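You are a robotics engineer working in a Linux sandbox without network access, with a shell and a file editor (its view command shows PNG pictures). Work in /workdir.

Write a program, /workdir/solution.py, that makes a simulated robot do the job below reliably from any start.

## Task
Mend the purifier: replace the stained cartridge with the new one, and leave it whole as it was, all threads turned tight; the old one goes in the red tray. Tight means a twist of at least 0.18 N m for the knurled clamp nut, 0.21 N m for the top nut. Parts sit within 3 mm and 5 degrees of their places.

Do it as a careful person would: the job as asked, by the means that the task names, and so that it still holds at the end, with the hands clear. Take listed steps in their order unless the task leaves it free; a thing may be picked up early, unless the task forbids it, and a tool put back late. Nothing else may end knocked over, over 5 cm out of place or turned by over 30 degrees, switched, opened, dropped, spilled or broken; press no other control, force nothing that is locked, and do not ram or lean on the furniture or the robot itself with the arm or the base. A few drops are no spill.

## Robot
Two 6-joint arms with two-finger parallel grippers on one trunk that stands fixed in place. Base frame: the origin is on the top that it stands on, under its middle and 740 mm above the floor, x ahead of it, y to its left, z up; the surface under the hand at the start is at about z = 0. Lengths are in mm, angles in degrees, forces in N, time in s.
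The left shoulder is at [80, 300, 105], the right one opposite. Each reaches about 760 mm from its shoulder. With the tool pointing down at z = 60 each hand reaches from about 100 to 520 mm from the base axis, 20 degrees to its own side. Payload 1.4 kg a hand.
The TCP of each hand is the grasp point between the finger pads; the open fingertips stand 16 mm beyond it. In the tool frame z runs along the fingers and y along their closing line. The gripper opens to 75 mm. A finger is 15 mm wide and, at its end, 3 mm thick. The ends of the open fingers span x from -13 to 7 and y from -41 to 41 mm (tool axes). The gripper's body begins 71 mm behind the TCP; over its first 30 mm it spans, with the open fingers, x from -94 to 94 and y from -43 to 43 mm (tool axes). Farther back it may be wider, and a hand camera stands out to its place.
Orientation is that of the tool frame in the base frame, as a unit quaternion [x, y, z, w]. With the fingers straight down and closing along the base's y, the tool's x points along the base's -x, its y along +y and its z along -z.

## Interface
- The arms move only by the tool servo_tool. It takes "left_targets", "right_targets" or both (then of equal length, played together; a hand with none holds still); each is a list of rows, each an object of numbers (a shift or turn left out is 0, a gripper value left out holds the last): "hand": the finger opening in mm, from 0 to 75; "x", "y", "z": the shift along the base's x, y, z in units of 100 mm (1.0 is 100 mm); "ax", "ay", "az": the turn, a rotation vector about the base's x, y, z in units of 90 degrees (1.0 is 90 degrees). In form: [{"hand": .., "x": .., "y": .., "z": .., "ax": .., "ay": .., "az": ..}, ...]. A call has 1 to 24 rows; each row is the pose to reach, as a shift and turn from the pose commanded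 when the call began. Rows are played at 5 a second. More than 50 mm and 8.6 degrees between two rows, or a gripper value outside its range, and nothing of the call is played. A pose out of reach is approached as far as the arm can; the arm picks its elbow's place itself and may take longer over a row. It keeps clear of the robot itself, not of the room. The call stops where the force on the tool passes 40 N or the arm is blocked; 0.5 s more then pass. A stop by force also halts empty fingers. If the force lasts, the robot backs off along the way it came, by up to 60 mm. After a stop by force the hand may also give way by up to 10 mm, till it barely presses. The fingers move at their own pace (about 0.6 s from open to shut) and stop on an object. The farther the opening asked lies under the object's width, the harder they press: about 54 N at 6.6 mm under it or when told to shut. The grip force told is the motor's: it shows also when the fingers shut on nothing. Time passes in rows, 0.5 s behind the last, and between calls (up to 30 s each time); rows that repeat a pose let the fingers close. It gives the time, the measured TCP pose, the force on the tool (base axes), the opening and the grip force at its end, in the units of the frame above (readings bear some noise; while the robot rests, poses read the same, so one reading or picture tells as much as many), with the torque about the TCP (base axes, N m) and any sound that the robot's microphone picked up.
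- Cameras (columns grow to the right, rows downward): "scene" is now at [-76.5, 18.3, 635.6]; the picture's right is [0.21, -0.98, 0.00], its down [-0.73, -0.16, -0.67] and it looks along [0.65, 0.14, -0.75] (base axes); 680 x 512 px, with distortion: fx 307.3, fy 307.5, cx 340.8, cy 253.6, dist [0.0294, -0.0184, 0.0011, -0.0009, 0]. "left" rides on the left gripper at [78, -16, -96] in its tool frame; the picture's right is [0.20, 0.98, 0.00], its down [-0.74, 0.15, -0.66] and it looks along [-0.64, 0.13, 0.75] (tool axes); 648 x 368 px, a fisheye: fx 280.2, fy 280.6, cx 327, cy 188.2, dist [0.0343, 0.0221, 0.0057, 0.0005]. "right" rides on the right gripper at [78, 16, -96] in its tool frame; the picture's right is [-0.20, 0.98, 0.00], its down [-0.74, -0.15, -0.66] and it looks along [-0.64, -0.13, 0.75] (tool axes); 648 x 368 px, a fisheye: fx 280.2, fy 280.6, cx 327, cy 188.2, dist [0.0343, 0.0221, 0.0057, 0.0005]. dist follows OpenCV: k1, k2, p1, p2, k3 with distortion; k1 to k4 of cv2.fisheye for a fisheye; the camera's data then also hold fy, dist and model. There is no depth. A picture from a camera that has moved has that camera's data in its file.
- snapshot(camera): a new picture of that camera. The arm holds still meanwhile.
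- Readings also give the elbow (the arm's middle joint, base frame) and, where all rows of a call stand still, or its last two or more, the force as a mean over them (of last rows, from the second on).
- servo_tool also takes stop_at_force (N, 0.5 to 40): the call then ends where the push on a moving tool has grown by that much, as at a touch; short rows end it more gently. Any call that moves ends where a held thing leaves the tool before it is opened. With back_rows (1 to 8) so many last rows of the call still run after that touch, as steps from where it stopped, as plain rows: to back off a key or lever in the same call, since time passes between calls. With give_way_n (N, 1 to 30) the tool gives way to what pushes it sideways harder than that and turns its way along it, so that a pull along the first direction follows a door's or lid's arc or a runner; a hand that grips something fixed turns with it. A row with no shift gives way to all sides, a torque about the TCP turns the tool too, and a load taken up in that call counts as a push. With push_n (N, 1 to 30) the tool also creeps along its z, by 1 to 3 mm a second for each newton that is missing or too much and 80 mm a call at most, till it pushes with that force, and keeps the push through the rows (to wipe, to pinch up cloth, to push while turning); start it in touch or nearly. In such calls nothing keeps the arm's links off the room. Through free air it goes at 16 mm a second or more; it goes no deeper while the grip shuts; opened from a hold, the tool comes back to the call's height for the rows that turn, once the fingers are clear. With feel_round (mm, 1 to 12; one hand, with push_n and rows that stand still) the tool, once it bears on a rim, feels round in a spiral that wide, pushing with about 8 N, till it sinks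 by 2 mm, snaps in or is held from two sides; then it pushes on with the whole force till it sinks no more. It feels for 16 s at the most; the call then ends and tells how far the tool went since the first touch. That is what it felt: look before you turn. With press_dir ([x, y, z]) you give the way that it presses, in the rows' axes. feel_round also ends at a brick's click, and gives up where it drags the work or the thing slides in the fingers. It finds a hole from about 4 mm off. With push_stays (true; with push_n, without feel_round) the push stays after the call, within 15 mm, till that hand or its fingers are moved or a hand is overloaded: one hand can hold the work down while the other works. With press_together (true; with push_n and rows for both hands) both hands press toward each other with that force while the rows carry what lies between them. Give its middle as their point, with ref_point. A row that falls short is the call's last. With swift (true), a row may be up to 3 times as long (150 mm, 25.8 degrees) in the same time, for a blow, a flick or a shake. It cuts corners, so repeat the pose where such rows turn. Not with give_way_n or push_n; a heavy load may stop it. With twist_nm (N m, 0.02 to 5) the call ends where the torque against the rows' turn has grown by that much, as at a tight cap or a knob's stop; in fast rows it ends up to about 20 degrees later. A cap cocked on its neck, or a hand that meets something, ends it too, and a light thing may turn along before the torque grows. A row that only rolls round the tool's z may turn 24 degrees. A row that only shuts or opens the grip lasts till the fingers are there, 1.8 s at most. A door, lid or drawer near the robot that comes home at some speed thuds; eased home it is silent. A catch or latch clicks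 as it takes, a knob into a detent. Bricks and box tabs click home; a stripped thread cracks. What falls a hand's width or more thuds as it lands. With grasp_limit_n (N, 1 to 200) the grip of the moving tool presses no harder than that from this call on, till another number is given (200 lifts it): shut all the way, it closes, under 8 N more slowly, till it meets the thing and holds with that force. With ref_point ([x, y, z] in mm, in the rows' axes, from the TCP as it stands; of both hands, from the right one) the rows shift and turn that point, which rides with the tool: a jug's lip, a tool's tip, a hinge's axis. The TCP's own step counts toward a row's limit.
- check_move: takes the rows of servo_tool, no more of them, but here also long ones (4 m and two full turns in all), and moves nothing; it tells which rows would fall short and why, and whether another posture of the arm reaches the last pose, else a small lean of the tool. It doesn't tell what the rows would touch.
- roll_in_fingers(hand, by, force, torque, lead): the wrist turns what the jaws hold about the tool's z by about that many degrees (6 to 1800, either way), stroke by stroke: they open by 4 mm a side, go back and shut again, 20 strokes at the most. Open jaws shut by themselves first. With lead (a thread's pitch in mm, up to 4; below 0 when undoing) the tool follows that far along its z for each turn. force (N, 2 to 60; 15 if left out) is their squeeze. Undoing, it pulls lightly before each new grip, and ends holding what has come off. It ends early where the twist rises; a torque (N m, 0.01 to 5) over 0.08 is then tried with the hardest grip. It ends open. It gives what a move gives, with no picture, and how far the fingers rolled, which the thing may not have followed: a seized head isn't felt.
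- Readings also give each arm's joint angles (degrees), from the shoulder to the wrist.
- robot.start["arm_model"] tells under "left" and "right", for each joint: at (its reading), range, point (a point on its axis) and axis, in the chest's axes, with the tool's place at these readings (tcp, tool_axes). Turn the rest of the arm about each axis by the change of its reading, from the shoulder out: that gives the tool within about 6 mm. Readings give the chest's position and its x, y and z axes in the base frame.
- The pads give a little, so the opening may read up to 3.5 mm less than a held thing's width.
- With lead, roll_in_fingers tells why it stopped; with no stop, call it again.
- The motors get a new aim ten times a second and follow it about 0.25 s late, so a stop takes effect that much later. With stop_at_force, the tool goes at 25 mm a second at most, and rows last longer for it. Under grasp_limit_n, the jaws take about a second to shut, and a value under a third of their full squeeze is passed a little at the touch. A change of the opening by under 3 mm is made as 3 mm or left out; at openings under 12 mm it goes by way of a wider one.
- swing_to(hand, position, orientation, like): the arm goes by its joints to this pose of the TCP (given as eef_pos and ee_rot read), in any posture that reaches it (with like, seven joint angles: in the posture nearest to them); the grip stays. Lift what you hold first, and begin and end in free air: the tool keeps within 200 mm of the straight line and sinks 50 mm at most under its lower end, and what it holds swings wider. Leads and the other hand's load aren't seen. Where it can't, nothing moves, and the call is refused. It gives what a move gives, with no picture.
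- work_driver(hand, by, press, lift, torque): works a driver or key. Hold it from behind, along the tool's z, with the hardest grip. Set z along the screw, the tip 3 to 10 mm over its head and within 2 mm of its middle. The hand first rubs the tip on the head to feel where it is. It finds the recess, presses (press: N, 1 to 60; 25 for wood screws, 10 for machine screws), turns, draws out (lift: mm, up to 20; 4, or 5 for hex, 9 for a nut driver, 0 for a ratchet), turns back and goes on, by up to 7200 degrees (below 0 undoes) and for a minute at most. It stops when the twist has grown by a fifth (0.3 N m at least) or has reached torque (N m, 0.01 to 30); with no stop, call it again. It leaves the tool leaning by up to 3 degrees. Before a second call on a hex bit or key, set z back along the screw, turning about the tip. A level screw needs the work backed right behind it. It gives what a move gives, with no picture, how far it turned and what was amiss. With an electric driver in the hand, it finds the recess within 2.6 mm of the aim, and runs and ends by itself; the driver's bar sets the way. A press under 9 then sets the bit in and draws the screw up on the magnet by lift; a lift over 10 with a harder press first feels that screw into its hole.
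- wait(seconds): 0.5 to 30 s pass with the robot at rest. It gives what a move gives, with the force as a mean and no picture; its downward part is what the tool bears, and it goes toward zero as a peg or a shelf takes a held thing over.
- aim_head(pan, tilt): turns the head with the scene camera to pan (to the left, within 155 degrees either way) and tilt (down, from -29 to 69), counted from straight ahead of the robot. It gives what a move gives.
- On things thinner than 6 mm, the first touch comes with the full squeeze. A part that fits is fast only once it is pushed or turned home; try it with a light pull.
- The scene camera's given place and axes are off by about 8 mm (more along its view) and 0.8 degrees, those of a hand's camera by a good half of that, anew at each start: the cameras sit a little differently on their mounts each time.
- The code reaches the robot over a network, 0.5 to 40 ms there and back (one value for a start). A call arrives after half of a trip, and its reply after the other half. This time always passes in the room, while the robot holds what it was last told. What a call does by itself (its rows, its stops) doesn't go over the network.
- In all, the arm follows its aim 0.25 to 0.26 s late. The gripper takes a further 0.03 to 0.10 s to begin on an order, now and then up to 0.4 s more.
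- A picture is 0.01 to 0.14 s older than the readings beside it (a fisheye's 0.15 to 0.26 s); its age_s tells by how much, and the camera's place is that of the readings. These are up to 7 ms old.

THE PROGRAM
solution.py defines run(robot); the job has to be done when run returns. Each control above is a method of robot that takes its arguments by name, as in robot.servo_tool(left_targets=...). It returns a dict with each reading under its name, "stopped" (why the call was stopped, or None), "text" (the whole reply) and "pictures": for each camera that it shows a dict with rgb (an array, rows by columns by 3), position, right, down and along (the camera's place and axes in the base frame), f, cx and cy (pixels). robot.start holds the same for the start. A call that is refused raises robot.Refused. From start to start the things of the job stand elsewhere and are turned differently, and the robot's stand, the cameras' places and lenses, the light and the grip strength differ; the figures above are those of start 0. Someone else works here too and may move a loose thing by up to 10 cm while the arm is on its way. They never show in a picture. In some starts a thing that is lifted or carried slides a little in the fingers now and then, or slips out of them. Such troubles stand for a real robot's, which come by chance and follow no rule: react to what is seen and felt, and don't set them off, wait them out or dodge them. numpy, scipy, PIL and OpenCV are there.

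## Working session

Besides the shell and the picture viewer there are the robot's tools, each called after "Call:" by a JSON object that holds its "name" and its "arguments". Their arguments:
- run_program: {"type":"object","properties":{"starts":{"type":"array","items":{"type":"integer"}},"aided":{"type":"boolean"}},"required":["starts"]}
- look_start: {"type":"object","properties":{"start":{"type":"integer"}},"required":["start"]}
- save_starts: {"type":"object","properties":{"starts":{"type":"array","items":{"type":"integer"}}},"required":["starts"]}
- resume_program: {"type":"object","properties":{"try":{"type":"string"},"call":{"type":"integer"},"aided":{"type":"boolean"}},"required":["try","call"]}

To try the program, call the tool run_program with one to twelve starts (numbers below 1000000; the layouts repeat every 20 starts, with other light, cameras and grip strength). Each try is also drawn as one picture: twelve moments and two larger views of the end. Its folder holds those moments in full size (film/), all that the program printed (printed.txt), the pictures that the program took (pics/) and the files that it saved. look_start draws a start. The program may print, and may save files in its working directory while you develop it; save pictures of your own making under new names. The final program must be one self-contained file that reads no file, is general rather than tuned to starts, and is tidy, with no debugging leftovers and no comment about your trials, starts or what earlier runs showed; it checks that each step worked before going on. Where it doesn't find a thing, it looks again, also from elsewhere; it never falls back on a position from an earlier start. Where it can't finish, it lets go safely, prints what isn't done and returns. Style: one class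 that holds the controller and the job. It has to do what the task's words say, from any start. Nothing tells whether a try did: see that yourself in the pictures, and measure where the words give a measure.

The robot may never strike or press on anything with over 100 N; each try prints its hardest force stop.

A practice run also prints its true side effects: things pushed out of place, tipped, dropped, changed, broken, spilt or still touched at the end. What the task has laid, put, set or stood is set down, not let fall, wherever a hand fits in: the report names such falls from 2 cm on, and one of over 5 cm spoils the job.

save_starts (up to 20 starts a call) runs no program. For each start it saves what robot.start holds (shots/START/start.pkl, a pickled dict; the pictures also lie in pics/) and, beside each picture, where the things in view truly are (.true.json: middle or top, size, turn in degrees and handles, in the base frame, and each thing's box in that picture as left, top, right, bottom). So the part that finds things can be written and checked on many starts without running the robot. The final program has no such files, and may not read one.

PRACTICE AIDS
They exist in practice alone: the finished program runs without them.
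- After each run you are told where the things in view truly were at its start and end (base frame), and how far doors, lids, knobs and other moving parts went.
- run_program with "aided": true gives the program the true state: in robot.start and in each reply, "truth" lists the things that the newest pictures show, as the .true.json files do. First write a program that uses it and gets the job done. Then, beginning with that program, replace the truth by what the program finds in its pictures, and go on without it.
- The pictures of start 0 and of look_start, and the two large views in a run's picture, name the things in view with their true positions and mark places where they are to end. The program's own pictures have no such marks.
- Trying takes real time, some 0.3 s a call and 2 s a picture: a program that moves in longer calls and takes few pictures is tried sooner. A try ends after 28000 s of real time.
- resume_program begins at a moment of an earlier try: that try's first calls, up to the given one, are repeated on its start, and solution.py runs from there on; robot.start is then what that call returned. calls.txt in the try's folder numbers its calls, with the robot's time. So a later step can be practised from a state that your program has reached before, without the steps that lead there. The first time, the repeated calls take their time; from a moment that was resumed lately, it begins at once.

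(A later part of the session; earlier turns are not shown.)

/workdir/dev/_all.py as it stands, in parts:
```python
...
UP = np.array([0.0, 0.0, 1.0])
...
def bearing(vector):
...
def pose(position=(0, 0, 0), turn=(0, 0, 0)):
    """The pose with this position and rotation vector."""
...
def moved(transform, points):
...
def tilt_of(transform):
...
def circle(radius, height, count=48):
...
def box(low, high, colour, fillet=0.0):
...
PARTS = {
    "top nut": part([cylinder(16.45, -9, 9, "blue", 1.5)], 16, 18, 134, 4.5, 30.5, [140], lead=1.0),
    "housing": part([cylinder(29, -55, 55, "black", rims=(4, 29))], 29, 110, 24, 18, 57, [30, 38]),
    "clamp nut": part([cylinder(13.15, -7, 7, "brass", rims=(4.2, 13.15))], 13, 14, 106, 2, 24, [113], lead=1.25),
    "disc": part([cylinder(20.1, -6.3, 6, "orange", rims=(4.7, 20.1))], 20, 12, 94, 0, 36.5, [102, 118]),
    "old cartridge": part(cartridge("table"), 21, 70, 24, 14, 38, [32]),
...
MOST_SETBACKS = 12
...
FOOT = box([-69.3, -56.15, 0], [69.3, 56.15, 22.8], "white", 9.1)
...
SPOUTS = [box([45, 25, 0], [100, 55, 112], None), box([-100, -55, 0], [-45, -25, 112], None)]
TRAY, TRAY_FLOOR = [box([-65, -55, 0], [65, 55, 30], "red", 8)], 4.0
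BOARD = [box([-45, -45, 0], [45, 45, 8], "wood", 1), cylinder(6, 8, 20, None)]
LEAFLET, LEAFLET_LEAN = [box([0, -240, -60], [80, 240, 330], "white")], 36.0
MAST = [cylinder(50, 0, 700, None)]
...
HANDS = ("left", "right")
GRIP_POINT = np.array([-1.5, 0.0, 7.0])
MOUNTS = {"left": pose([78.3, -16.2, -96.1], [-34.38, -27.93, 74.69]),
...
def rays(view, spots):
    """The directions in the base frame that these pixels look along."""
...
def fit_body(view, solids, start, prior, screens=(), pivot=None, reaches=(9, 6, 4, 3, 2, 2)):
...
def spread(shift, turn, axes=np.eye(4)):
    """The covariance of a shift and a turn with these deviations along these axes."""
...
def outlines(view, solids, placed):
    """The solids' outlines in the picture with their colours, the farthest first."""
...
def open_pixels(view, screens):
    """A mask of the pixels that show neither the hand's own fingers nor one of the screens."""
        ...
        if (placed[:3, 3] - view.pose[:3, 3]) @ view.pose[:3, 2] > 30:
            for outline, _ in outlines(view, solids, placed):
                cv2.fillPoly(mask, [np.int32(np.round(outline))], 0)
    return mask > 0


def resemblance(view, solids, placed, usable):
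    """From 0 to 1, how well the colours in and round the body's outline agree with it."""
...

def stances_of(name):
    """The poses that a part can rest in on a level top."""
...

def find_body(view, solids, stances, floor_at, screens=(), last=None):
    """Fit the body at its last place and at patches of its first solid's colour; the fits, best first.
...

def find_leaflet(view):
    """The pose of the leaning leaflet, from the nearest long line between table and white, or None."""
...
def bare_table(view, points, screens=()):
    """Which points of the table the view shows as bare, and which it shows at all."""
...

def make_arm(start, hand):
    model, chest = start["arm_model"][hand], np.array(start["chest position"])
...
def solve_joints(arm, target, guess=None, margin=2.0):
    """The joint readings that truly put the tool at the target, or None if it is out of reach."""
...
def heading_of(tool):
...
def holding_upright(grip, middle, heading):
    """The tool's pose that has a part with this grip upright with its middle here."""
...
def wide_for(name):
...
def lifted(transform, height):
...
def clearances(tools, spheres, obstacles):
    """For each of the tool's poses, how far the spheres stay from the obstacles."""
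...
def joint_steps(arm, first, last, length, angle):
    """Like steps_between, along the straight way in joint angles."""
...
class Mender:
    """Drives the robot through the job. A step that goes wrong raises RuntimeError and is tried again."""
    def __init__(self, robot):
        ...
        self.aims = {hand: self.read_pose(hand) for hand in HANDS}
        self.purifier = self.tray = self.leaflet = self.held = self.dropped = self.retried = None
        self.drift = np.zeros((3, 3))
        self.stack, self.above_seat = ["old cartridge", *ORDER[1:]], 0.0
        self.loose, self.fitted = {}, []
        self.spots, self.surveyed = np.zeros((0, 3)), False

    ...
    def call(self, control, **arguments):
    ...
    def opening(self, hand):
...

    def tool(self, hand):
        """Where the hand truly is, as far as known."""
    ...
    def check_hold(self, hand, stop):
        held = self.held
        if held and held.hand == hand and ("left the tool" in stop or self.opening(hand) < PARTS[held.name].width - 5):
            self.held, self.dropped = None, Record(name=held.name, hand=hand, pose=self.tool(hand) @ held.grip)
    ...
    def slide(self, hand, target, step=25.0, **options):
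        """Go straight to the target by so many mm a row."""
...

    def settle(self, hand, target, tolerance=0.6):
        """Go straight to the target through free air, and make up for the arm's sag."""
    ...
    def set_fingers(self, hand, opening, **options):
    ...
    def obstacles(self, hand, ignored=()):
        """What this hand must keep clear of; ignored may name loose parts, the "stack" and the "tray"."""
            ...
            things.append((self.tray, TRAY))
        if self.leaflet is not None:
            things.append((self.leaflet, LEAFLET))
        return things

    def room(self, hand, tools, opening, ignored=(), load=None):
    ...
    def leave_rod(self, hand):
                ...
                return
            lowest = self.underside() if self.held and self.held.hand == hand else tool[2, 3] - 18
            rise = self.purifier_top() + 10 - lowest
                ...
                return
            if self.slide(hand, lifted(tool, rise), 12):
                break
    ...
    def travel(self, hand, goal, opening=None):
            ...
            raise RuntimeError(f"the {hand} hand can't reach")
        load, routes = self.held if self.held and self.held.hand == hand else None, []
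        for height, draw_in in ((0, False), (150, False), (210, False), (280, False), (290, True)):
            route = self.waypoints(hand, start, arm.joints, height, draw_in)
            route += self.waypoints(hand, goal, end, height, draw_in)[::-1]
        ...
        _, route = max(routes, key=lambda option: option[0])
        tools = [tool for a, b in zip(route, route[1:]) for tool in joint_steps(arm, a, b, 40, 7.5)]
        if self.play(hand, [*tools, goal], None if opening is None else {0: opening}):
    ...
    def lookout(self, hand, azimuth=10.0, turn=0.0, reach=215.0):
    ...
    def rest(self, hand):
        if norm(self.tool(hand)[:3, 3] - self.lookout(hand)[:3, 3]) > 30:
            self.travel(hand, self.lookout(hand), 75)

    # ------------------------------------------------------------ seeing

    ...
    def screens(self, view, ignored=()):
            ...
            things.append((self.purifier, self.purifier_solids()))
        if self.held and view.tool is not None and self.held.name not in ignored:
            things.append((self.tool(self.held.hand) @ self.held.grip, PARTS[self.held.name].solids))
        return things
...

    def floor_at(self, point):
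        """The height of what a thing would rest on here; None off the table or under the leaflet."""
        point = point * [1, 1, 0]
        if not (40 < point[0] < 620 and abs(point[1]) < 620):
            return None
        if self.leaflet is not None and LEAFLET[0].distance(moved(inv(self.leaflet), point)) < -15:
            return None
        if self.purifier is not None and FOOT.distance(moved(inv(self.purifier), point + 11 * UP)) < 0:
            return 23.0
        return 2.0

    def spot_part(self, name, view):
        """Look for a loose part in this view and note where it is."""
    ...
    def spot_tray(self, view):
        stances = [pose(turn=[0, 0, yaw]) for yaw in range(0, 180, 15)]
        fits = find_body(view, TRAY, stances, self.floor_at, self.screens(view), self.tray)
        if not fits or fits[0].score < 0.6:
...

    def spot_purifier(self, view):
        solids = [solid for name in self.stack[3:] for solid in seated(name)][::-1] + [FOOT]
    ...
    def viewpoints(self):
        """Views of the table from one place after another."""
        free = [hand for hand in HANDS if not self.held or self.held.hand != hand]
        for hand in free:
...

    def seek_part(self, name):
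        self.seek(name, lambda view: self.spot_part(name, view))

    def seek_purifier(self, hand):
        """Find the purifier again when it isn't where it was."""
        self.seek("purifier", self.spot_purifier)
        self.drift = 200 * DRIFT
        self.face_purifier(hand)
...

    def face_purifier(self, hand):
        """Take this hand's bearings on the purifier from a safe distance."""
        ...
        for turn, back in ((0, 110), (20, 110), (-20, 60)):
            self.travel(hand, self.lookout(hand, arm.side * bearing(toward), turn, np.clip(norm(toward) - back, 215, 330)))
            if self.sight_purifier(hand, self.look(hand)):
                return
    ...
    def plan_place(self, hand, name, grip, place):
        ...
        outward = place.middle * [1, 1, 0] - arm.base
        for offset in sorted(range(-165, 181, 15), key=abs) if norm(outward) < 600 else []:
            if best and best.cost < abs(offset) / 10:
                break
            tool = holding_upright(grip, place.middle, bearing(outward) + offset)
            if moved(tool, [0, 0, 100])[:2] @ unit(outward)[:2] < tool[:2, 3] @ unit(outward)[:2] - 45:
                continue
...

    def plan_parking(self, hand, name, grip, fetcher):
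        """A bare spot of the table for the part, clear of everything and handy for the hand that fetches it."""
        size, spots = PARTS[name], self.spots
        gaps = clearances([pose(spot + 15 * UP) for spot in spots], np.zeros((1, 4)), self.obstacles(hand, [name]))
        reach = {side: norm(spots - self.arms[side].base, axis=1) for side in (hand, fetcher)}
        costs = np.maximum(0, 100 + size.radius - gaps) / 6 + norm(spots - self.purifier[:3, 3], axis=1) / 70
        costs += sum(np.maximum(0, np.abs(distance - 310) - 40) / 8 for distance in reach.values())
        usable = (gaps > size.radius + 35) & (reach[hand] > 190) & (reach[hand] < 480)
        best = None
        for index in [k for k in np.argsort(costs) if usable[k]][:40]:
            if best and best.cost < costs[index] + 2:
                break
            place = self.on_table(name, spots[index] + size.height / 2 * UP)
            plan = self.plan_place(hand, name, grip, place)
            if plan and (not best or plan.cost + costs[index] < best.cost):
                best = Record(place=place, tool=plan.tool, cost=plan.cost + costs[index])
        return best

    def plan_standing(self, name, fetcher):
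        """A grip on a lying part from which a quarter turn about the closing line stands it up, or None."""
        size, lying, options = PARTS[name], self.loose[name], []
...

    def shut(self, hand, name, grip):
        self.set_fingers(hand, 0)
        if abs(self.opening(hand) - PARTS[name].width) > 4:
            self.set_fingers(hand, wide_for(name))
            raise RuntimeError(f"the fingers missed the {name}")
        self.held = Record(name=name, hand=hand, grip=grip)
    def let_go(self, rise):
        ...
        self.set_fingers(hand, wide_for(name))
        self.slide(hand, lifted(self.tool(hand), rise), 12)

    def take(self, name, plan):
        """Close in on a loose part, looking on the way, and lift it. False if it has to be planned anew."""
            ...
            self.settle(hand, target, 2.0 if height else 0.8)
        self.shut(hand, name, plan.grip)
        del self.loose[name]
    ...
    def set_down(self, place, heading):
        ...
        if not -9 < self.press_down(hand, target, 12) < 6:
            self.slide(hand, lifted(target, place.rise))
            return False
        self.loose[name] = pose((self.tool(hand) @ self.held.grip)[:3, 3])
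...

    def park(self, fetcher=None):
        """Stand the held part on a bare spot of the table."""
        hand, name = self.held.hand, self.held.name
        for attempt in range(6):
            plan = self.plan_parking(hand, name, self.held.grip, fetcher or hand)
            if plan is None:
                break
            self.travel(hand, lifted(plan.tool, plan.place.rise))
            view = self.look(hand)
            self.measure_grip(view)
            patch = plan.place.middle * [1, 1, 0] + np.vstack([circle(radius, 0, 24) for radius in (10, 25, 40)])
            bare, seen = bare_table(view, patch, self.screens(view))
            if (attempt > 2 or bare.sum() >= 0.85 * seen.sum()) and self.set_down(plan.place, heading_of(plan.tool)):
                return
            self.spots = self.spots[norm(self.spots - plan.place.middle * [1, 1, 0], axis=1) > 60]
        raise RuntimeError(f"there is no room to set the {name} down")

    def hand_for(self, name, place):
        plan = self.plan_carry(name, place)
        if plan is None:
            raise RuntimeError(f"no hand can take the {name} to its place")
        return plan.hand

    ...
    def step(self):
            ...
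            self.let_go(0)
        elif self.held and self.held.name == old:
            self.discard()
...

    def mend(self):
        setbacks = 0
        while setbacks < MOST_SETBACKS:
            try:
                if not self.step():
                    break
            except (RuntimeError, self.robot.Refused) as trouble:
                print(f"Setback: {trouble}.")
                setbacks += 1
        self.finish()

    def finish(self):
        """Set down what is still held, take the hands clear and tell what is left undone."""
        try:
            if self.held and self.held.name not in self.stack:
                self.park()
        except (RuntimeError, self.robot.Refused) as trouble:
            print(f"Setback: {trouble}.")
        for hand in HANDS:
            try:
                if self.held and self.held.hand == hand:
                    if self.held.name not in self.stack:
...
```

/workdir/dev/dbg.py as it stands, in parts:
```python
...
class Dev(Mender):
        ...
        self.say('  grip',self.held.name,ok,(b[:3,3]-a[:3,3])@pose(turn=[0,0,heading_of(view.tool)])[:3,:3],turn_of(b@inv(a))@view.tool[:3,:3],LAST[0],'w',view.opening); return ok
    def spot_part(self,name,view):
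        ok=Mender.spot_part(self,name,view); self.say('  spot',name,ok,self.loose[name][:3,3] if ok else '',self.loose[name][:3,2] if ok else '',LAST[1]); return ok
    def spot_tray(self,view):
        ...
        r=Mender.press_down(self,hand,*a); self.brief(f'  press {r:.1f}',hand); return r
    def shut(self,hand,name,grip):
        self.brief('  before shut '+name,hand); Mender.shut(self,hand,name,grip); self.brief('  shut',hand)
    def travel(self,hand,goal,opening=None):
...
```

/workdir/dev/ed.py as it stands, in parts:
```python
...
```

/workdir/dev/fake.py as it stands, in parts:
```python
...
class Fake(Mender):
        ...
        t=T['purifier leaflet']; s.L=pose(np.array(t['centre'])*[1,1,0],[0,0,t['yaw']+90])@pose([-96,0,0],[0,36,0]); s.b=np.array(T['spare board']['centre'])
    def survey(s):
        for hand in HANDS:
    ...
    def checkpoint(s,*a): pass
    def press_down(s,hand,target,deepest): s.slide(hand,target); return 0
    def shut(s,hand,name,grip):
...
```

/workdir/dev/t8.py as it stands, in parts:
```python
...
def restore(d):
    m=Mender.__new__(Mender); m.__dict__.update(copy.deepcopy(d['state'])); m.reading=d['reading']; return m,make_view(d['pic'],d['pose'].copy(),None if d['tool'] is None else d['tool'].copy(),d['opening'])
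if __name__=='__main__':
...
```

View /workdir/pics/a.png

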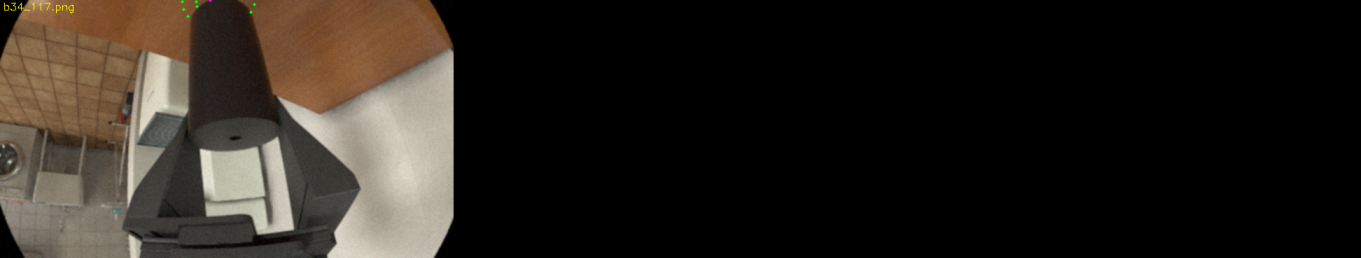

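```bash
cd /workdir/dev; python - <<'E'
from ed import *
sub(B,'box([-65, -55, 0], [65, 55, 30], "red", 8)','box([-65, -55, 0], [65, 55, 34], "red", 8)')
between(D,"def find_body(","def find_leaflet(",'''def refine_body(view, solids, placed, screens, usable, reaches):
    """Fit a resting body from a guess of its pose, and score the fit from 0 to 1."""
    size = np.ptp(np.vstack([solid.core for solid in solids]), axis=0).max()
    scale = size * view.lens.focal[0] / norm(placed[:3, 3] - view.pose[:3, 3])
    prior = spread([15, 15, 0.5 if view.tool is None else 4], [0.7, 0.7, 12])
    fit = fit_body(view, solids, placed, prior, screens, reaches=[*(r for r in reaches if r < scale / 4), 4, 3, 2, 2])
    fit.score = resemblance(view, solids, fit.pose, usable) * min(1.0, 0.4 + fit.support)
    return fit


def find_body(view, solids, stances, floor_at, screens=(), last=None):
    """Fit the body at its last place, or else at patches of its first solid's colour; the fits, best first.

    floor_at gives the height that the body would rest on at a place, or None where it can't be."""
    usable, eye, key = open_pixels(view, screens), view.pose[:3, 3], solids[0]
    for reaches in ((12, 9, 6), (24, 12, 9, 6)) if last is not None else ():
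        fit = refine_body(view, solids, last, screens, usable, reaches)
        if fit.support > 0.75 and fit.count > 25 and fit.score > 0.1:
            fit.score = 1.0
            return [fit]
    mask = ((view.colours[key.colour] > 0.45) & usable).astype(np.uint8)
    _, _, sizes, middles = cv2.connectedComponentsWithStats(cv2.morphologyEx(mask, cv2.MORPH_OPEN, np.ones((2, 2))))
    guesses = [] if last is None else [(resemblance(view, solids, last, usable), last)]
    for area, ray in zip(sizes[1:, cv2.CC_STAT_AREA], rays(view, middles)[1:]):
        trials = []
        for stance in stances if ray[2] < -0.2 else []:
            middle = moved(stance, key.core.mean(0))
            floor = floor_at(eye + ray * (middle[2] - eye[2]) / ray[2])
            if floor is not None:
                distance = (middle[2] + floor - eye[2]) / ray[2]
                placed = pose(eye + ray * distance - middle) @ stance
                if 0.06 < area / (np.ptp(key.core, axis=0).max() * view.lens.focal[0] / distance) ** 2 < 3:
                    trials.append((resemblance(view, solids, placed, usable), placed))
        trials.sort(key=lambda trial: -trial[0])
        guesses += trials[:2] + [trial for trial in trials[2:] if trial[1][2, 2] > 0.9][:1]
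    guesses.sort(key=lambda guess: -guess[0])
    fits = [refine_body(view, solids, placed, screens, usable, (16, 12, 9, 6)) for score, placed in guesses[:5]
            if score > 0.15]
    return sorted(fits, key=lambda fit: -fit.score)


''')
between(F,"    def floor_at(","    def spot_part(",'''    def floor_at(self, point):
        """The height of what a thing would rest on here; None off the table or under the leaflet."""
        point = point * [1, 1, 0]
        if not (-120 < point[0] < 660 and abs(point[1]) < 700):
            return None
        if self.leaflet is not None and LEAFLET[0].distance(moved(inv(self.leaflet), point)) < -15:
            return None
        if self.purifier is not None and FOOT.distance(moved(inv(self.purifier), point + 11 * UP)) < 0:
            return 23.0
        return 2.0

''')
E
cat > u8.py <<'E'
"false positives: search for absent parts"
from t8 import *
import random
random.seed(1)
for dd in sorted(glob.glob('/workdir/runs/01[67]_*')):
    fs=sorted(glob.glob(dd+'/v*.pkl'),key=lambda f:int(f.split('/v')[-1][:-4]))
    for f in fs[:10]:
        d=pickle.load(open(f,'rb')); 
        n=int(f.split('/v')[-1][:-4])
        if d['state']['purifier'] is None or n>27: continue
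        m,v=restore(d); out=[]
        for name in PARTS:
            if name=='new cartridge': continue
            if d['camera']=='scene' and 'new cartridge' not in m.loose: m.leaflet=find_leaflet(v); m.spot_part('new cartridge',v)
            fits=find_body(v,PARTS[name].solids,stances_of(name),m.floor_at,m.screens(v,[name]))
            if fits and fits[0].score>.33: out.append(f'{name} {fits[0].score:.2f}/{fits[0].support:.2f}/{fits[0].count} {fits[0].pose[:3,3].round()} t{tilt_of(fits[0].pose):.0f}')
        if out: print(dd[-2:],n,d['camera'],*out,sep=' | ',flush=True)
E
time python u8.py
```

```text
t0 | 19 | scene | top nut 0.76/0.83/10 [588. 337.  18.] t90 | housing 0.36/0.26/23 [  51. -295.   31.] t90
t0 | 21 | left | top nut 0.72/0.53/10 [403. 363.  11.] t0 | housing 0.63/0.63/41 [  99. -300.   28.] t90 | old cartridge 0.44/0.27/32 [408. 384.  25.] t90
t0 | 24 | right | top nut 0.81/1.00/14 [640. 453.  17.] t90 | housing 0.48/0.46/50 [ 58. 314.  36.] t90 | old cartridge 0.35/0.42/34 [418. 491.  22.] t90
t1 | 19 | scene | top nut 0.72/0.69/9 [516. 263.  18.] t90 | housing 0.37/0.25/22 [  54. -277.   31.] t90 | old cartridge 0.48/0.51/40 [-52.  45.  23.] t90
t1 | 21 | left | top nut 0.39/0.48/10 [589. 194.  18.] t90 | housing 0.37/0.28/31 [  59. -287.   54.] t0
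t1 | 24 | right | top nut 0.73/0.85/11 [605. 425.  16.] t90 | housing 0.62/0.38/30 [-2. 49. 34.] t90 | old cartridge 0.37/0.23/16 [375. 181.  24.] t90
11 | 19 | scene | top nut 0.76/0.75/9 [544. 277.  18.] t90 | housing 0.35/0.15/11 [ 101. -544.   31.] t90
11 | 21 | left | top nut 0.63/0.53/10 [585.  29.  18.] t90 | housing 0.61/0.40/31 [  60. -234.   59.] t0 | old cartridge 0.33/0.16/17 [249. -38.  23.] t90
11 | 24 | right | top nut 0.81/1.00/14 [612. 373.  17.] t90 | housing 0.58/0.42/33 [ 55. 246.  32.] t90 | old cartridge 0.37/0.33/27 [353. 454.  23.] t90
13 | 20 | scene | top nut 0.78/0.77/10 [519. 211.  18.] t90 | housing 0.38/0.30/26 [ 60. 285.  31.] t90 | old cartridge 0.44/0.51/37 [-67.  42.  23.] t90
13 | 23 | left | top nut 0.68/0.50/12 [525. 247.  18.] t90 | housing 0.39/0.30/32 [  79. -306.   30.] t90 | old cartridge 0.42/0.41/26 [538. 266.  23.] t90
13 | 27 | right | top nut 0.73/1.00/17 [527. 270.  16.] t90 | housing 0.46/0.42/40 [ 56. 331.  32.] t90
16 | 19 | scene | top nut 0.79/0.77/10 [466. 143.  18.] t90 | housing 0.36/0.25/22 [ 46. 311.  31.] t90 | old cartridge 0.44/0.44/46 [-86.  69.  23.] t90
16 | 21 | left | top nut 0.63/0.54/13 [287. 125.  11.] t0 | housing 0.49/0.40/36 [  78. -311.   54.] t0 | old cartridge 0.44/0.25/35 [305. 106.  23.] t90
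16 | 24 | right | top nut 0.63/0.73/16 [498. -27.  18.] t90 | housing 0.62/0.45/45 [ 62. 250.  56.] t0 | old cartridge 0.42/0.24/18 [325.  81.  22.] t90
t4 | 19 | scene | top nut 0.71/0.83/10 [591. 246.  18.] t90 | housing 0.38/0.30/26 [  57. -288.   31.] t90
t4 | 21 | left | top nut 0.65/0.50/12 [585. 281.  17.] t90 | housing 0.41/0.27/22 [ 118. -312.   60.] t0
t4 | 24 | right | top nut 0.54/0.56/10 [374. 357.  18.] t90 | housing 0.42/0.65/13 [441.  62.  30.] t90
t6 | 19 | scene | top nut 0.75/0.92/11 [506. 423.  18.] t90 | housing 0.38/0.31/27 [  58. -289.   31.] t90 | old cartridge 0.42/0.44/47 [-52.  43.  23.] t90
t6 | 21 | left | top nut 0.44/0.42/8 [596. 327.  18.] t90 | housing 0.37/0.40/16 [ 6.  4. 30.] t90
t6 | 24 | right | top nut 0.76/0.75/9 [580. 684.  16.] t90 | housing 0.59/0.56/19 [202. 228.  33.] t90
t9 | 19 | scene | top nut 0.73/0.69/9 [487. 217.  18.] t90 | housing 0.37/0.26/23 [  62. -284.   31.] t90 | old cartridge 0.42/0.44/47 [-53.  37.  23.] t90
t9 | 21 | left | top nut 0.66/0.59/13 [525. 191.  17.] t90 | housing 0.40/0.21/19 [  40. -275.   59.] t0
t9 | 24 | right | top nut 0.85/1.00/14 [550. 396.  17.] t90 | housing 0.42/0.39/37 [ 37. 322.  32.] t90
22 | 19 | scene | top nut 0.73/0.58/7 [596. 237.  18.] t90 | housing 0.39/0.30/15 [-14.   4.  31.] t90
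22 | 21 | left | top nut 0.82/0.75/15 [626. 200.  18.] t90 | housing 0.38/0.38/35 [  70. -372.   60.] t0 | old cartridge 0.45/0.27/9 [360. -82.  21.] t90
22 | 24 | right | housing 0.40/0.37/37 [ 52. 403.  56.] t0
23 | 19 | scene | top nut 0.74/0.83/10 [590. 302.  18.] t90 | housing 0.57/0.35/9 [  94. -538.   31.] t90
23 | 21 | left | top nut 0.75/0.53/10 [626. 296.  18.] t90 | housing 0.44/0.30/35 [ -2. -40.  29.] t90 | old cartridge 0.44/0.23/18 [365. 304.  24.] t90
23 | 24 | right | top nut 0.87/0.80/12 [634. 351.  11.] t0 | housing 0.51/0.39/49 [ 66. 228.  51.] t0 | clamp nut 0.41/0.94/45 [-115.  580.   13.] t90 | old cartridge 0.46/0.39/37 [358. 270.  26.] t90
24 | 19 | scene | top nut 0.73/1.00/12 [586. 237.  18.] t90 | housing 0.40/0.40/36 [ 47. 250.  57.] t0
24 | 22 | left | top nut 0.70/0.57/13 [586. 285.  18.] t90 | housing 0.46/0.66/29 [480. -94.  33.] t90 | old cartridge 0.45/0.24/22 [387. 204.  26.] t90
24 | 26 | right | top nut 0.45/0.39/7 [381. 356.  18.] t90 | old cartridge 0.37/0.27/26 [405. 374.  23.] t90
25 | 19 | scene | top nut 0.75/0.82/9 [550. 419.  18.] t90 | housing 0.39/0.40/24 [-46.  -0.  31.] t90
25 | 21 | left | top nut 0.82/0.67/14 [588. 421.  18.] t90 | housing 0.33/0.57/60 [572. 285.  29.] t90
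25 | 24 | right | top nut 0.68/0.68/13 [558. 268.  17.] t90 | housing 0.38/0.31/31 [ 49. 404.  58.] t0 | old cartridge 0.35/0.52/40 [603. 513.  27.] t90
27 | 19 | scene | top nut 0.79/0.92/12 [546.  70.  11.] t0 | housing 0.43/0.19/11 [ 126. -579.   31.] t90
27 | 22 | left | top nut 0.78/0.58/14 [543.  36.  19.] t90 | housing 0.35/0.26/20 [  48. -413.   53.] t0 | old cartridge 0.46/0.24/11 [ 471. -249.   22.] t90
27 | 26 | right | top nut 0.89/0.92/12 [568. 140.  17.] t90 | housing 0.44/0.34/15 [ 55. 270.  58.] t0
28 | 19 | scene | top nut 0.68/0.73/8 [615. 298.  18.] t90 | housing 0.37/0.37/22 [-52.  -7.  31.] t90
28 | 22 | left | top nut 0.76/0.59/13 [633. 303.  18.] t90 | housing 0.41/0.46/19 [ 415. -562.   34.] t90
28 | 27 | right | top nut 0.77/0.63/12 [308. 387.  11.] t0 | housing 0.40/0.40/17 [ 40. 285.  59.] t0
30 | 19 | scene | top nut 0.74/0.92/11 [596. 236.  18.] t90 | housing 0.39/0.29/26 [ 56. 282.  31.] t90
30 | 21 | left | top nut 0.70/0.58/11 [368. 360.  18.] t90 | housing 0.35/0.39/27 [ 443. -692.   32.] t90
30 | 25 | right | top nut 0.71/0.71/12 [615.  71.  18.] t90 | housing 0.41/0.38/33 [ 65. 263.  59.] t0
32 | 20 | scene | top nut 0.77/0.75/9 [506. 301.  18.] t90 | housing 0.37/0.27/24 [  38. -288.   31.] t90 | old cartridge 0.47/0.47/38 [-67.  47.  23.] t90
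32 | 22 | left | top nut 0.65/0.70/14 [589.  45.  18.] t90 | housing 0.47/0.57/50 [  44. -402.   33.] t90 | old cartridge 0.41/0.43/30 [332. 301.  24.] t90
32 | 25 | right | top nut 0.59/0.60/6 [303. 373.  10.] t0 | housing 0.59/0.42/43 [ 60. 231.  59.] t0
33 | 19 | scene | top nut 0.75/0.69/9 [506. 205.  18.] t90 | housing 0.56/0.32/10 [  99. -548.   31.] t90
33 | 22 | left | top nut 0.90/0.62/8 [329. 212.  18.] t90 | housing 0.54/0.50/33 [340. -83.  30.] t90 | old cartridge 0.43/0.46/31 [542. 266.  23.] t90
33 | 25 | right | top nut 0.68/0.81/13 [538. 278.  10.] t0 | housing 0.72/0.47/30 [-4. 42. 30.] t90
34 | 19 | scene | top nut 0.75/0.83/10 [535. 212.  18.] t90 | housing 0.37/0.33/20 [-25.   7.  31.] t90
34 | 22 | left | top nut 0.69/0.54/13 [568. 212.  18.] t90 | housing 0.36/0.26/28 [  55. -311.   60.] t0
34 | 27 | right | top nut 0.74/0.64/14 [308. 199.  18.] t90 | old cartridge 0.34/0.33/31 [310. 227.  22.] t90
35 | 20 | scene | top nut 0.69/0.77/10 [525. 142.  18.] t90 | housing 0.37/0.28/25 [  37. -281.   31.] t90 | old cartridge 0.42/0.40/23 [-95.  59.  23.] t90
35 | 22 | left | top nut 0.70/0.61/14 [563. 162.  17.] t90 | housing 0.42/0.53/36 [335. -49.  56.] t0 | old cartridge 0.51/0.88/46 [292. 179.  38.] t0
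35 | 26 | right | top nut 0.82/0.82/14 [561. 240.  11.] t0 | clamp nut 0.41/0.76/35 [ 53. 679.  15.] t90 | old cartridge 0.37/0.14/12 [282.  96.  23.] t90
39 | 19 | scene | top nut 0.74/0.92/11 [596. 176.  18.] t90 | housing 0.37/0.30/26 [ 43. 280.  31.] t90
39 | 21 | left | top nut 0.76/0.64/16 [385. 163.  18.] t90 | housing 0.42/0.40/26 [-33. -49.  30.] t90 | old cartridge 0.47/0.30/37 [407. 153.  27.] t90
39 | 25 | right | top nut 0.58/0.67/12 [634.  13.  17.] t90 | housing 0.43/0.41/40 [ 56. 351.  31.] t90
real	1m37.676s
user	1m33.933s
sys	0m2.082s
```

```bash
cd /workdir/dev; python - <<'E'
from ed import *
sub(B,'''LEAFLET, LEAFLET_LEAN = [box([0, -240, -60], [80, 240, 330], "white")], 36.0''','''LEAFLET, LEAFLET_LEAN = [box([0, -240, 0], [5, 240, 330], "white")], 36.0
BEHIND_LEAFLET = [box([0, -240, -150], [200, 240, 330], None)]''')
sub(D,'''            for outline, _ in outlines(view, solids, placed):
                cv2.fillPoly(mask, [np.int32(np.round(outline))], 0)
''','''            margin = min(6 * view.lens.focal[0] / norm(placed[:3, 3] - view.pose[:3, 3]), 8)
            for outline, _ in outlines(view, solids, placed):
                cv2.fillPoly(mask, [np.int32(np.round(outline))], 0)
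                cv2.polylines(mask, [np.int32(np.round(outline))], True, 0, int(2 * margin) + 1)
''')
sub(F,"self.purifier = self.tray = self.leaflet = self.held = self.dropped = self.retried = None","self.purifier = self.tray = self.board = self.leaflet = self.held = self.dropped = self.retried = None")
sub(F,"self.loose, self.fitted = {}, []\n        self.spots, self.surveyed = np.zeros((0, 3)), False","self.loose, self.fitted, self.missed = {}, [], []\n        self.spots, self.margins = np.zeros((0, 3)), np.zeros(0)\n        self.surveyed, self.mapped, self.repeats = False, False, 0")
sub(F,'''        if self.leaflet is not None:
            things.append((self.leaflet, LEAFLET))
        return things
''','''        if self.board is not None:
            things.append((self.board, BOARD))
        if self.leaflet is not None:
            things.append((self.leaflet, BEHIND_LEAFLET))
        return things
''')
sub(F,'''        if self.held and view.tool is not None and self.held.name not in ignored:
''','''        if self.leaflet is not None:
            things.append((self.leaflet, LEAFLET))
        if self.held and self.held.name not in ignored:
''')
between(F,"    def floor_at(","    def spot_purifier(",'''    def floor_at(self, point):
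        """The height of what a thing would rest on here; None off the table, in the robot or behind the leaflet."""
        point = point * [1, 1, 0]
        posts = [np.zeros(3), *(arm.base for arm in self.arms.values())]
        if not (-120 < point[0] < 660 and abs(point[1]) < 700) or norm(posts - point, axis=1).min() < 65:
            return None
        if self.leaflet is not None and BEHIND_LEAFLET[0].distance(moved(inv(self.leaflet), point)) < -10:
            return None
        if self.purifier is not None and FOOT.distance(moved(inv(self.purifier), point + 11 * UP)) < 0:
            return 23.0
        return 2.0

    def spot_part(self, name, view):
        """Look for a loose part in this view and note where it is."""
        size, last = PARTS[name], self.loose.get(name)
        fits = find_body(view, size.solids, stances_of(name), self.floor_at, self.screens(view, [name]), last)
        for fit in fits:
            if size.height < 2 * size.radius and abs(fit.pose[2, 2]) < 0.7:
                fit.score *= 0.8
            elif last is not None and norm(fit.pose[:3, 3] - last[:3, 3]) < 10:
                fit.score += 0.15
            fit.score -= 0.15 * sum(norm(fit.pose[:2, 3] - place[:2]) < 30 for place in self.missed)
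        fit = max((fit for fit in fits if fit.support > 0.55), key=lambda fit: fit.score, default=None)
        if fit is None or fit.score < 0.45:
            return False
        middle, axis = fit.pose[:3, 3], fit.pose[:3, 2]
        if abs(axis[2]) > 0.7:
            self.loose[name] = pose(middle)
        else:
            axis = -axis if last is not None and axis @ last[:3, 2] < 0 else axis
            self.loose[name] = pose(middle, [0, 0, bearing(axis)]) @ pose(turn=[0, 90, 0])
        return True

    def find_flat(self, solids, view, last=None):
        """The pose of a thing that stands flat on the table, or None."""
        fits = find_body(view, solids, FLAT_STANCES, self.floor_at, self.screens(view), last)
        if not fits or fits[0].score < 0.55:
            return None
        return pose(fits[0].pose[:3, 3] * [1, 1, 0], [0, 0, bearing(fits[0].pose[:3, 0])])

    def spot_tray(self, view):
        found = self.find_flat(TRAY, view, self.tray)
        self.tray = self.tray if found is None else found
        return found is not None

''')
sub(F,'''        stances = [pose(turn=[0, 0, yaw]) for yaw in range(0, 180, 15)]
        fits = find_body(view, solids, stances, lambda''','''        fits = find_body(view, solids, FLAT_STANCES, lambda''')
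sub(D,'''def stances_of(name):''','''FLAT_STANCES = [pose(turn=[0, 0, yaw]) for yaw in range(0, 180, 15)]


def stances_of(name):''')
sub('/workdir/dev/t8.py',"m.reading=d['reading'];","m.reading=d['reading']; [m.__dict__.setdefault(k,x) for k,x in dict(board=None,missed=[],repeats=0,mapped=True).items()];")
E
sed -i 's/if fits and fits\[0\].score>.33/fits=[f for f in fits if f.support>.5]\n            if fits and fits[0].score>.38/' u8.py
sed -i "s/m,v=restore(d); out=\[\]/m,v=restore(d); out=[]\n        if d['camera']!='scene': m.sight_purifier(d['camera'],v)/" u8.py; time python u8.py
```

```text
t0 | 19 | scene | housing 0.47/0.66/42 [ 138. -582.   31.] t90
11 | 24 | right | housing 0.55/0.60/12 [672. -49.  34.] t90
13 | 20 | scene | old cartridge 0.44/0.51/37 [-67.  42.  23.] t90
16 | 19 | scene | top nut 0.38/0.81/13 [-99.  45.  18.] t90
t4 | 19 | scene | housing 0.43/0.53/34 [121. 562.  31.] t90
23 | 24 | right | clamp nut 0.40/0.91/43 [-113.  570.   13.] t90
28 | 19 | scene | housing 0.48/0.70/47 [ 124. -561.   31.] t90
28 | 22 | left | housing 0.43/0.52/39 [ 411. -558.   33.] t90
30 | 21 | left | housing 0.44/0.64/44 [ 398. -533.   33.] t90
32 | 20 | scene | housing 0.45/0.54/38 [ 324. -672.   31.] t90
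32 | 22 | left | housing 0.46/0.56/49 [  48. -390.   31.] t90
39 | 21 | left | housing 0.48/0.51/45 [  57. -393.   31.] t90
real	1m3.148s
user	1m1.089s
sys	0m1.715s
```

```bash
cd /workdir/dev; python - <<'E'
from ed import *
sub(F,'''    def spot_part(self, name, view):
        """Look for a loose part in this view and note where it is."""''','''    def spot_part(self, name, view, least=0.45):
        """Look for a loose part in this view and note where it is; least is the lowest score that counts."""''')
sub(F,"if fit is None or fit.score < 0.45:","if fit is None or fit.score < least:")
sub(X,'''    def spot_part(self,name,view):
        ok=Mender.spot_part(self,name,view);''','''    def spot_part(self,name,view,*a):
        ok=Mender.spot_part(self,name,view,*a);''')
between(F,"    def seek_part(","    def seek_purifier(",'''    def seek_part(self, name):
        """Look for a part all over the table, with less trust in the places where it has been missed."""
        if not any(self.spot_part(name, view, 0.6) for view in self.viewpoints()):
            self.missed = self.missed[:-1]
            self.seek(name, lambda view: self.spot_part(name, view))

''')
between(F,"    def survey(","    def face_purifier(",'''    def map_table(self):
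        """Look over the table from above: where the things are, and the spots where it is bare."""
        for hand in HANDS:
            self.rest(hand)
        self.call("aim_head", pan=0, tilt=52)
        view = self.look("scene")
        if (leaflet := find_leaflet(view)) is not None:
            self.leaflet = leaflet
        for name in self.loose if self.surveyed else ["new cartridge"]:
            self.spot_part(name, view, 0.6)
        if (board := self.find_flat(BOARD, view, self.board)) is not None:
            self.board = board
        self.spot_tray(view)
        grid = np.stack([*np.mgrid[60:561:10, -540:541:10], np.zeros((51, 109))], -1)
        bare = cv2.medianBlur(bare_table(view, grid)[0].astype(np.uint8), 3)
        margins = 10 * cv2.distanceTransform(np.pad(bare, 1), cv2.DIST_L2, 5)[1:-1:2, 1:-1:2]
        self.spots, self.margins, self.mapped = grid[::2, ::2].reshape(-1, 3), margins.ravel(), True

    def survey(self):
        """Calibrate the hands and find the things of the job."""
        self.call("aim_head", pan=0, tilt=52)
        for hand in HANDS:
            if self.tool(hand)[2, 3] < 150:
                self.slide(hand, pose([-70, 0, 25]) @ self.tool(hand), 35)
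            self.travel(hand, self.lookout(hand))
            self.calibrate(hand)
        self.seek("purifier", self.spot_purifier)
        self.map_table()
        if self.tray is None:
            self.seek("red tray", self.spot_tray)
        if "new cartridge" not in self.loose:
            self.seek_part("new cartridge")
        for hand in HANDS:
            self.face_purifier(hand)
            self.rest(hand)
        self.surveyed = True

''')
sub(F,'''            self.travel(hand, self.lookout(hand, arm.side * bearing(toward), turn, np.clip(norm(toward) - back, 215, 330)))
''','''            reach = np.clip(norm(toward) - back, 215, 330)
            self.travel(hand, self.lookout(hand, arm.side * bearing(toward), turn, reach))
''')
sub(F,'''            self.travel(hand, self.lookout(hand), 75)

''','''            self.travel(hand, self.lookout(hand), None if self.load_of(hand) else 75)

''')
sub(F,'''    def tool(self, hand):''','''    def load_of(self, hand):
        return self.held if self.held and self.held.hand == hand else None

    def tool(self, hand):''')
sub(F,'''        held = self.held
        if held and held.hand == hand and ("left the tool"''','''        held = self.load_of(hand)
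        if held and ("left the tool"''')
sub(F,"lowest = self.underside() if self.held and self.held.hand == hand else tool[2, 3] - 18","lowest = self.underside() if self.load_of(hand) else tool[2, 3] - 18")
sub(F,'''        load, routes = self.held if self.held and self.held.hand == hand else None, []
        for height, draw_in in ((0, False), (150, False), (210, False), (280, False), (290, True)):
''','''        load, routes = self.load_of(hand), []
        for height, draw_in in ROUTES[2 * (self.repeats % 3):]:
''')
sub(F,"for tool in joint_steps(arm, a, b, 40, 7.5)]","for tool in joint_steps(arm, a, b, 25 if load else 40, 7.5)]")
sub(F,"free = [hand for hand in HANDS if not self.held or self.held.hand != hand]","free = [hand for hand in HANDS if not self.load_of(hand)]")
sub(F,'''    def settle(self''','''    def lift(self, hand, height):
        """Go straight up by this much, or as far as the arm reaches."""
        arm, tool = self.arms[hand], self.tool(hand)
        while height > 0 and solve_joints(arm, lifted(tool, height), arm.joints, margin=-1) is None:
            height -= 4
        return self.slide(hand, lifted(tool, max(height, 0)), 12)

    def settle(self''')
sub(F,"if self.slide(hand, lifted(tool, rise), 12):","if self.lift(hand, rise):")
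sub(E,"def make_arm(",'''def make_arm(''')
sub(B,"GRIP_POINT =",'''# The ways to travel, lowest first: the height to rise to, and whether to draw the hand in.
ROUTES = [(0, False), (150, False), (210, False), (280, False), (290, True)]
GRIP_POINT =''')
sub(G,'''        for offset in sorted(range(-165, 181, 15), key=abs) if norm(outward) < 600 else []:
            if best and best.cost < abs(offset) / 10:
                break
            tool = holding_upright(grip, place.middle, bearing(outward) + offset)
''','''        favoured = bearing(outward) + (0, 40, -40)[self.repeats % 3]
        for offset in sorted(range(-165, 181, 15), key=abs) if norm(outward) < 620 else []:
            if best and best.cost < abs(offset) / 10:
                break
            tool = holding_upright(grip, place.middle, favoured + offset)
''')
between(G,"    def plan_parking(","    def plan_standing(",'''    def plan_parking(self, hand, name, grip, fetcher):
        """A bare spot of the table for the part, clear of everything and handy for the hand that fetches it."""
        size, spots = PARTS[name], self.spots
        gaps = clearances([pose(spot + 15 * UP) for spot in spots], np.zeros((1, 4)), self.obstacles(hand, [name]))
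        reach = {side: norm(spots - self.arms[side].base, axis=1) for side in (hand, fetcher)}
        costs = np.maximum(0, 100 + size.radius - gaps) / 6 + np.maximum(0, 55 - self.margins) / 2
        costs += norm(spots - self.purifier[:3, 3], axis=1) / 70
        costs += sum(np.maximum(0, np.abs(distance - 310) - 40) / 8 for distance in reach.values())
        usable = (np.minimum(gaps - 10, self.margins) > size.radius + 15) & (np.abs(reach[hand] - 340) < 160)
        best = None
        for index in [k for k in np.argsort(costs) if usable[k]][:120]:
            if best and best.cost < costs[index] + 2:
                break
            place = self.on_table(name, spots[index] + size.height / 2 * UP)
            plan = self.plan_place(hand, name, grip, place)
            if plan and (not best or plan.cost + costs[index] < best.cost):
                best = Record(place=place, tool=plan.tool, cost=plan.cost + costs[index])
        return best

''')
sub(G,"        self.slide(hand, lifted(self.tool(hand), rise), 12)\n\n    def take","        self.lift(hand, rise)\n\n    def take")
between(G,"    def take(","    def press_down(",'''    def miss(self, name):
        """The part is not to be had where it was thought to be: look for it again."""
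        self.missed.append(self.loose[name][:3, 3])
        self.seek_part(name)

    def take(self, name, plan):
        """Close in on a loose part, looking on the way, and lift it. False if it has to be planned anew."""
        hand, planned, rise = plan.hand, self.loose[name], PARTS[name].grip + 32
        self.begin(plan, rise, name)
        for height, allowed in ((rise, 30), (0, 7)):
            before = self.loose[name]
            if not self.spot_part(name, self.look(hand)) and height:
                self.miss(name)
                return False
            change = inv(before) @ self.loose[name]
            if norm(change[:3, 3]) > allowed or tilt_of(change) > 15:
                self.lift(hand, rise - height)
                return False
            target = self.loose[name] @ inv(planned) @ plan.tool
            if height:
                self.settle(hand, lifted(target, height), 2.0)
            self.settle(hand, target, 2.0 if height else 0.8)
        self.shut(hand, name, plan.grip, rise)
        del self.loose[name]
        self.missed = []
        self.lift(hand, rise)
        self.measure_grip(self.look(hand))
        return True

''')
sub(G,'''    def shut(self, hand, name, grip):
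        self.set_fingers(hand, 0)
        if abs(self.opening(hand) - PARTS[name].width) > 4:
            self.set_fingers(hand, wide_for(name))
''','''    def shut(self, hand, name, grip, rise):
        """Grip the part; fingers that miss it are opened and lifted clear."""
        self.set_fingers(hand, 0)
        if abs(self.opening(hand) - PARTS[name].width) > 4:
            self.set_fingers(hand, wide_for(name))
            self.lift(hand, rise)
''')
sub(H,"self.shut(hand, name, plan.grip)","self.shut(hand, name, plan.grip, rise - self.above_seat)")
sub(X,"def shut(self,hand,name,grip):","def shut(self,hand,name,grip,*a):"); sub(X,"Mender.shut(self,hand,name,grip)","Mender.shut(self,hand,name,grip,*a)")
between(G,"    def park(","    def hand_for(",'''    def park(self, fetcher=None):
        """Stand the held part on a bare spot of the table."""
        hand, name = self.held.hand, self.held.name
        for attempt in range(8):
            grip = self.held.grip
            plan = self.plan_parking(hand, name, grip, fetcher or hand)
            if plan is None:
                break
            self.travel(hand, lifted(plan.tool, plan.place.rise))
            view, spot = self.look(hand), plan.place.middle * [1, 1, 0]
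            self.measure_grip(view)
            if attempt < 3 and tilt_of(inv(grip) @ self.held.grip) > 6:
                continue
            patch = spot + np.vstack([circle(radius, 0, 24) for radius in (10, 25, 40)])
            bare, seen = bare_table(view, patch, self.screens(view))
            if attempt > 4 or bare.sum() >= 0.85 * seen.sum() - 2:
                if self.set_down(plan.place, heading_of(plan.tool)):
                    return
            self.margins = np.minimum(self.margins, norm(self.spots - spot, axis=1) - 20)
        raise RuntimeError(f"there is no room to set the {name} down")

''')
sub(G,'''            if plan is None:
                self.seek_part(name)
            elif self.take(name, plan):
                self.park(fetcher)''','''            if plan is None:
                self.miss(name)
            elif self.take(name, plan):
                self.park(fetcher)''')
sub(G,'''            if plan is None:
                self.seek_part(name)
            elif self.take(name, plan):
                if direct:''','''            if plan is None:
                self.miss(name)
            elif self.take(name, plan):
                if direct:''')
sub(G,"            self.slide(hand, lifted(target, place.rise))\n","            self.lift(hand, place.rise)\n")
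sub(I,'''        elif self.held and self.held.name == old:''','''        elif not self.mapped:
            self.map_table()
        elif self.held and self.held.name == old:''')
between(I,"    def mend(","    def finish(",'''    def mend(self):
        """Work through the job. When a trouble comes again, look afresh and go about it another way."""
        troubles = []
        while len(troubles) < MOST_SETBACKS:
            try:
                progress = len(self.stack), len(self.fitted)
                if not self.step():
                    break
                if progress != (len(self.stack), len(self.fitted)):
                    self.repeats = 0
            except (RuntimeError, self.robot.Refused) as trouble:
                print(f"Setback: {trouble}.")
                self.repeats = troubles.count(str(trouble))
                self.mapped = self.mapped and not self.repeats
                troubles.append(str(trouble))
        self.finish()

''')
sub(I,"if self.held and self.held.hand == hand:","if self.load_of(hand):")
E
cat fake.py | head -60; cat t6.py | head -40
```

```text
"a kinematic stand-in for the robot, with true poses in place of vision, to test the planning"
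from T import *
class FakeRobot:
    class Refused(Exception): pass
    def __init__(s,n):
        s.start={k:v for k,v in pickle.load(open(f'/workdir/shots/{n}/start.pkl','rb')).items()}
        s.arms={h:make_arm(s.start,h) for h in HANDS}; s.r=dict(s.start); s.T={h:readpose(s.start,h) for h in HANDS}; s.trace=[]; s.t=0
    def servo_tool(s,swift=False,**k):
        for h in HANDS:
            if h+'_targets' not in k: continue
            rows=k[h+'_targets']; assert len(rows)<=24; o=s.T[h]; a=s.arms[h]; s.t+=.5
            for row in rows:
                T=nudged(o,np.array([row.get(c,0)*f for c,f in zip(("x","y","z","ax","ay","az"),(100,100,100,90,90,90))]),o[:3,3]); m=3 if swift else 1
                assert norm(T[:3,3]-s.T[h][:3,3])<50*m and norm(turn_of(T@inv(s.T[h])))<8.6*m,'row too long'
                q=solve_joints(a,T,a.joints,margin=-.5); assert q is not None,'limit'
                a.joints=q; s.T[h]=T; s.t+=.2
                if 'hand' in row: s.r[h+'_gripper_width']=row['hand'] or s.width; s.t+=.5
                s.trace.append((h,T))
            s.r[h+'_eef_pos']=T[:3,3].tolist(); s.r[h+'_ee_rot']=Rotation.from_matrix(T[:3,:3]).as_quat().tolist(); s.r[h+'_joint angles']=np.insert(q,2,0).tolist()
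        return dict(s.r,stopped=None)
    def aim_head(s,**k): return dict(s.r,stopped=None)
def truths(n):
    T={}
    for f in glob.glob(f'/workdir/shots/{n}/pics/*.true.json'):
        for t in json.load(open(f))['things']: T[t['name']]=t
    return T
class Fake(Mender):
    def __init__(s,n):
        Mender.__init__(s,FakeRobot(n)); T=truths(n); s.notes=[]; s.worst=(99,'')
        s.P=pose(np.array(T['top nut']['centre'])*[1,1,0],[0,0,T['top nut']['yaw']])
        s.tr=pose(np.array(T['red tray']['centre'])*[1,1,0],[0,0,T['red tray']['yaw']])
        c=T['new cartridge']; s.c=pose(c['centre']) if c['centre'][2]>30 else pose(c['centre'],[0,0,c['yaw']+90])@pose(turn=[0,90,0])
        t=T['purifier leaflet']; s.L=pose(np.array(t['centre'])*[1,1,0],[0,0,t['yaw']+90])@pose([-96,0,0],[0,36,0]); s.b=np.array(T['spare board']['centre'])
    def survey(s):
        for hand in HANDS:
            s.slide(hand, pose([-70, 0, 25]) @ s.tool(hand), 35); s.travel(hand, s.lookout(hand))
        s.purifier,s.tray,s.leaflet=s.P,s.tr,s.L; s.loose['new cartridge']=s.c
        g=np.stack([*np.mgrid[120:521:20,-420:501:20],np.zeros((21,47))],-1).reshape(-1,3)
        gap=clearances([pose(p+5*UP) for p in g],np.zeros((1,4)),[o for o in s.obstacles('left') if o[0][2,3]<100]+[(pose(s.b*[1,1,0]),[box([-45,-45,0],[45,45,8],None)]),(s.P@pose(turn=[0,0,bearing(s.P[:3,3]+[76,0,0])-bearing(s.P[:3,0])]),[box([0,-30,0],[120,30,50],None)])])
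        s.spots=g[gap>50]
        for hand in HANDS: s.face_purifier(hand); s.rest(hand)
    def look(s,c): return Record(tool=s.tool(c) if c!='scene' else None)
    def sight_purifier(s,*a): return True
    def measure_grip(s,*a): return True
    def spot_part(s,*a): return True
    def spot_tray(s,*a): return True
    def screens(s,*a): return []
    def brief(s,*a,**k): pass
    def say(s,*a,**k): pass
    def checkpoint(s,*a): pass
    def press_down(s,hand,target,deepest): s.slide(hand,target); return 0
    def shut(s,hand,name,grip):
        s.robot.width=PARTS[name].width; Mender.shut(s,hand,name,grip); T=s.tool(hand)
        s.notes.append(f"{name[:3]}:{hand[0]}{np.degrees(np.arcsin(-T[2,0])):.0f}/{wrapped(heading_of(T)-bearing(T[:3,3]-s.arms[hand].base)):.0f}")
    def unscrew(s,name,heading):
        hand,middle=s.held.hand,s.on_rod(name).middle; a,b=s.swing(hand,name,s.held.grip,middle,heading); s.notes.append(f'sw{b-a:.0f}')
        s.stroke(middle,heading,b,8,False); s.stroke(middle+8*UP,a,b,8,True)
    def let_go(s,rise):
        T=s.tool(s.held.hand); s.notes.append(f"@{T[0,3]:.0f},{T[1,3]:.0f}"); Mender.let_go(s,rise)
    def travel(s,hand,goal,opening=None):
from fake import *
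import traceback
for n in [int(a) for a in sys.argv[1:]] or range(20):
    m=Fake(n); t=time.time()
    try:
        m.survey()
        if tilt_of(m.c)>45: m.take('new cartridge',m.plan_standing('new cartridge')); m.park(m.P[:3,3])
        for name in m.stack[:0:-1]: m.pull_off(name); m.park(m.P[:3,3])
        ok=m.pull_off('old cartridge',m.in_tray('old cartridge')); m.notes.append(str(ok)); m.held=None
        p=m.plan_carry('new cartridge',m.on_table('new cartridge',m.loose['new cartridge'][:3,3]),m.on_rod('new cartridge')); m.notes.append(str(p is not None))
    except Exception as e: m.notes.append('FAIL '+repr(e)+traceback.format_exc().splitlines()[-5][-60:])
    print(n,' '.join(m.notes),m.worst,f'{time.time()-t:.0f}s',flush=True)
```

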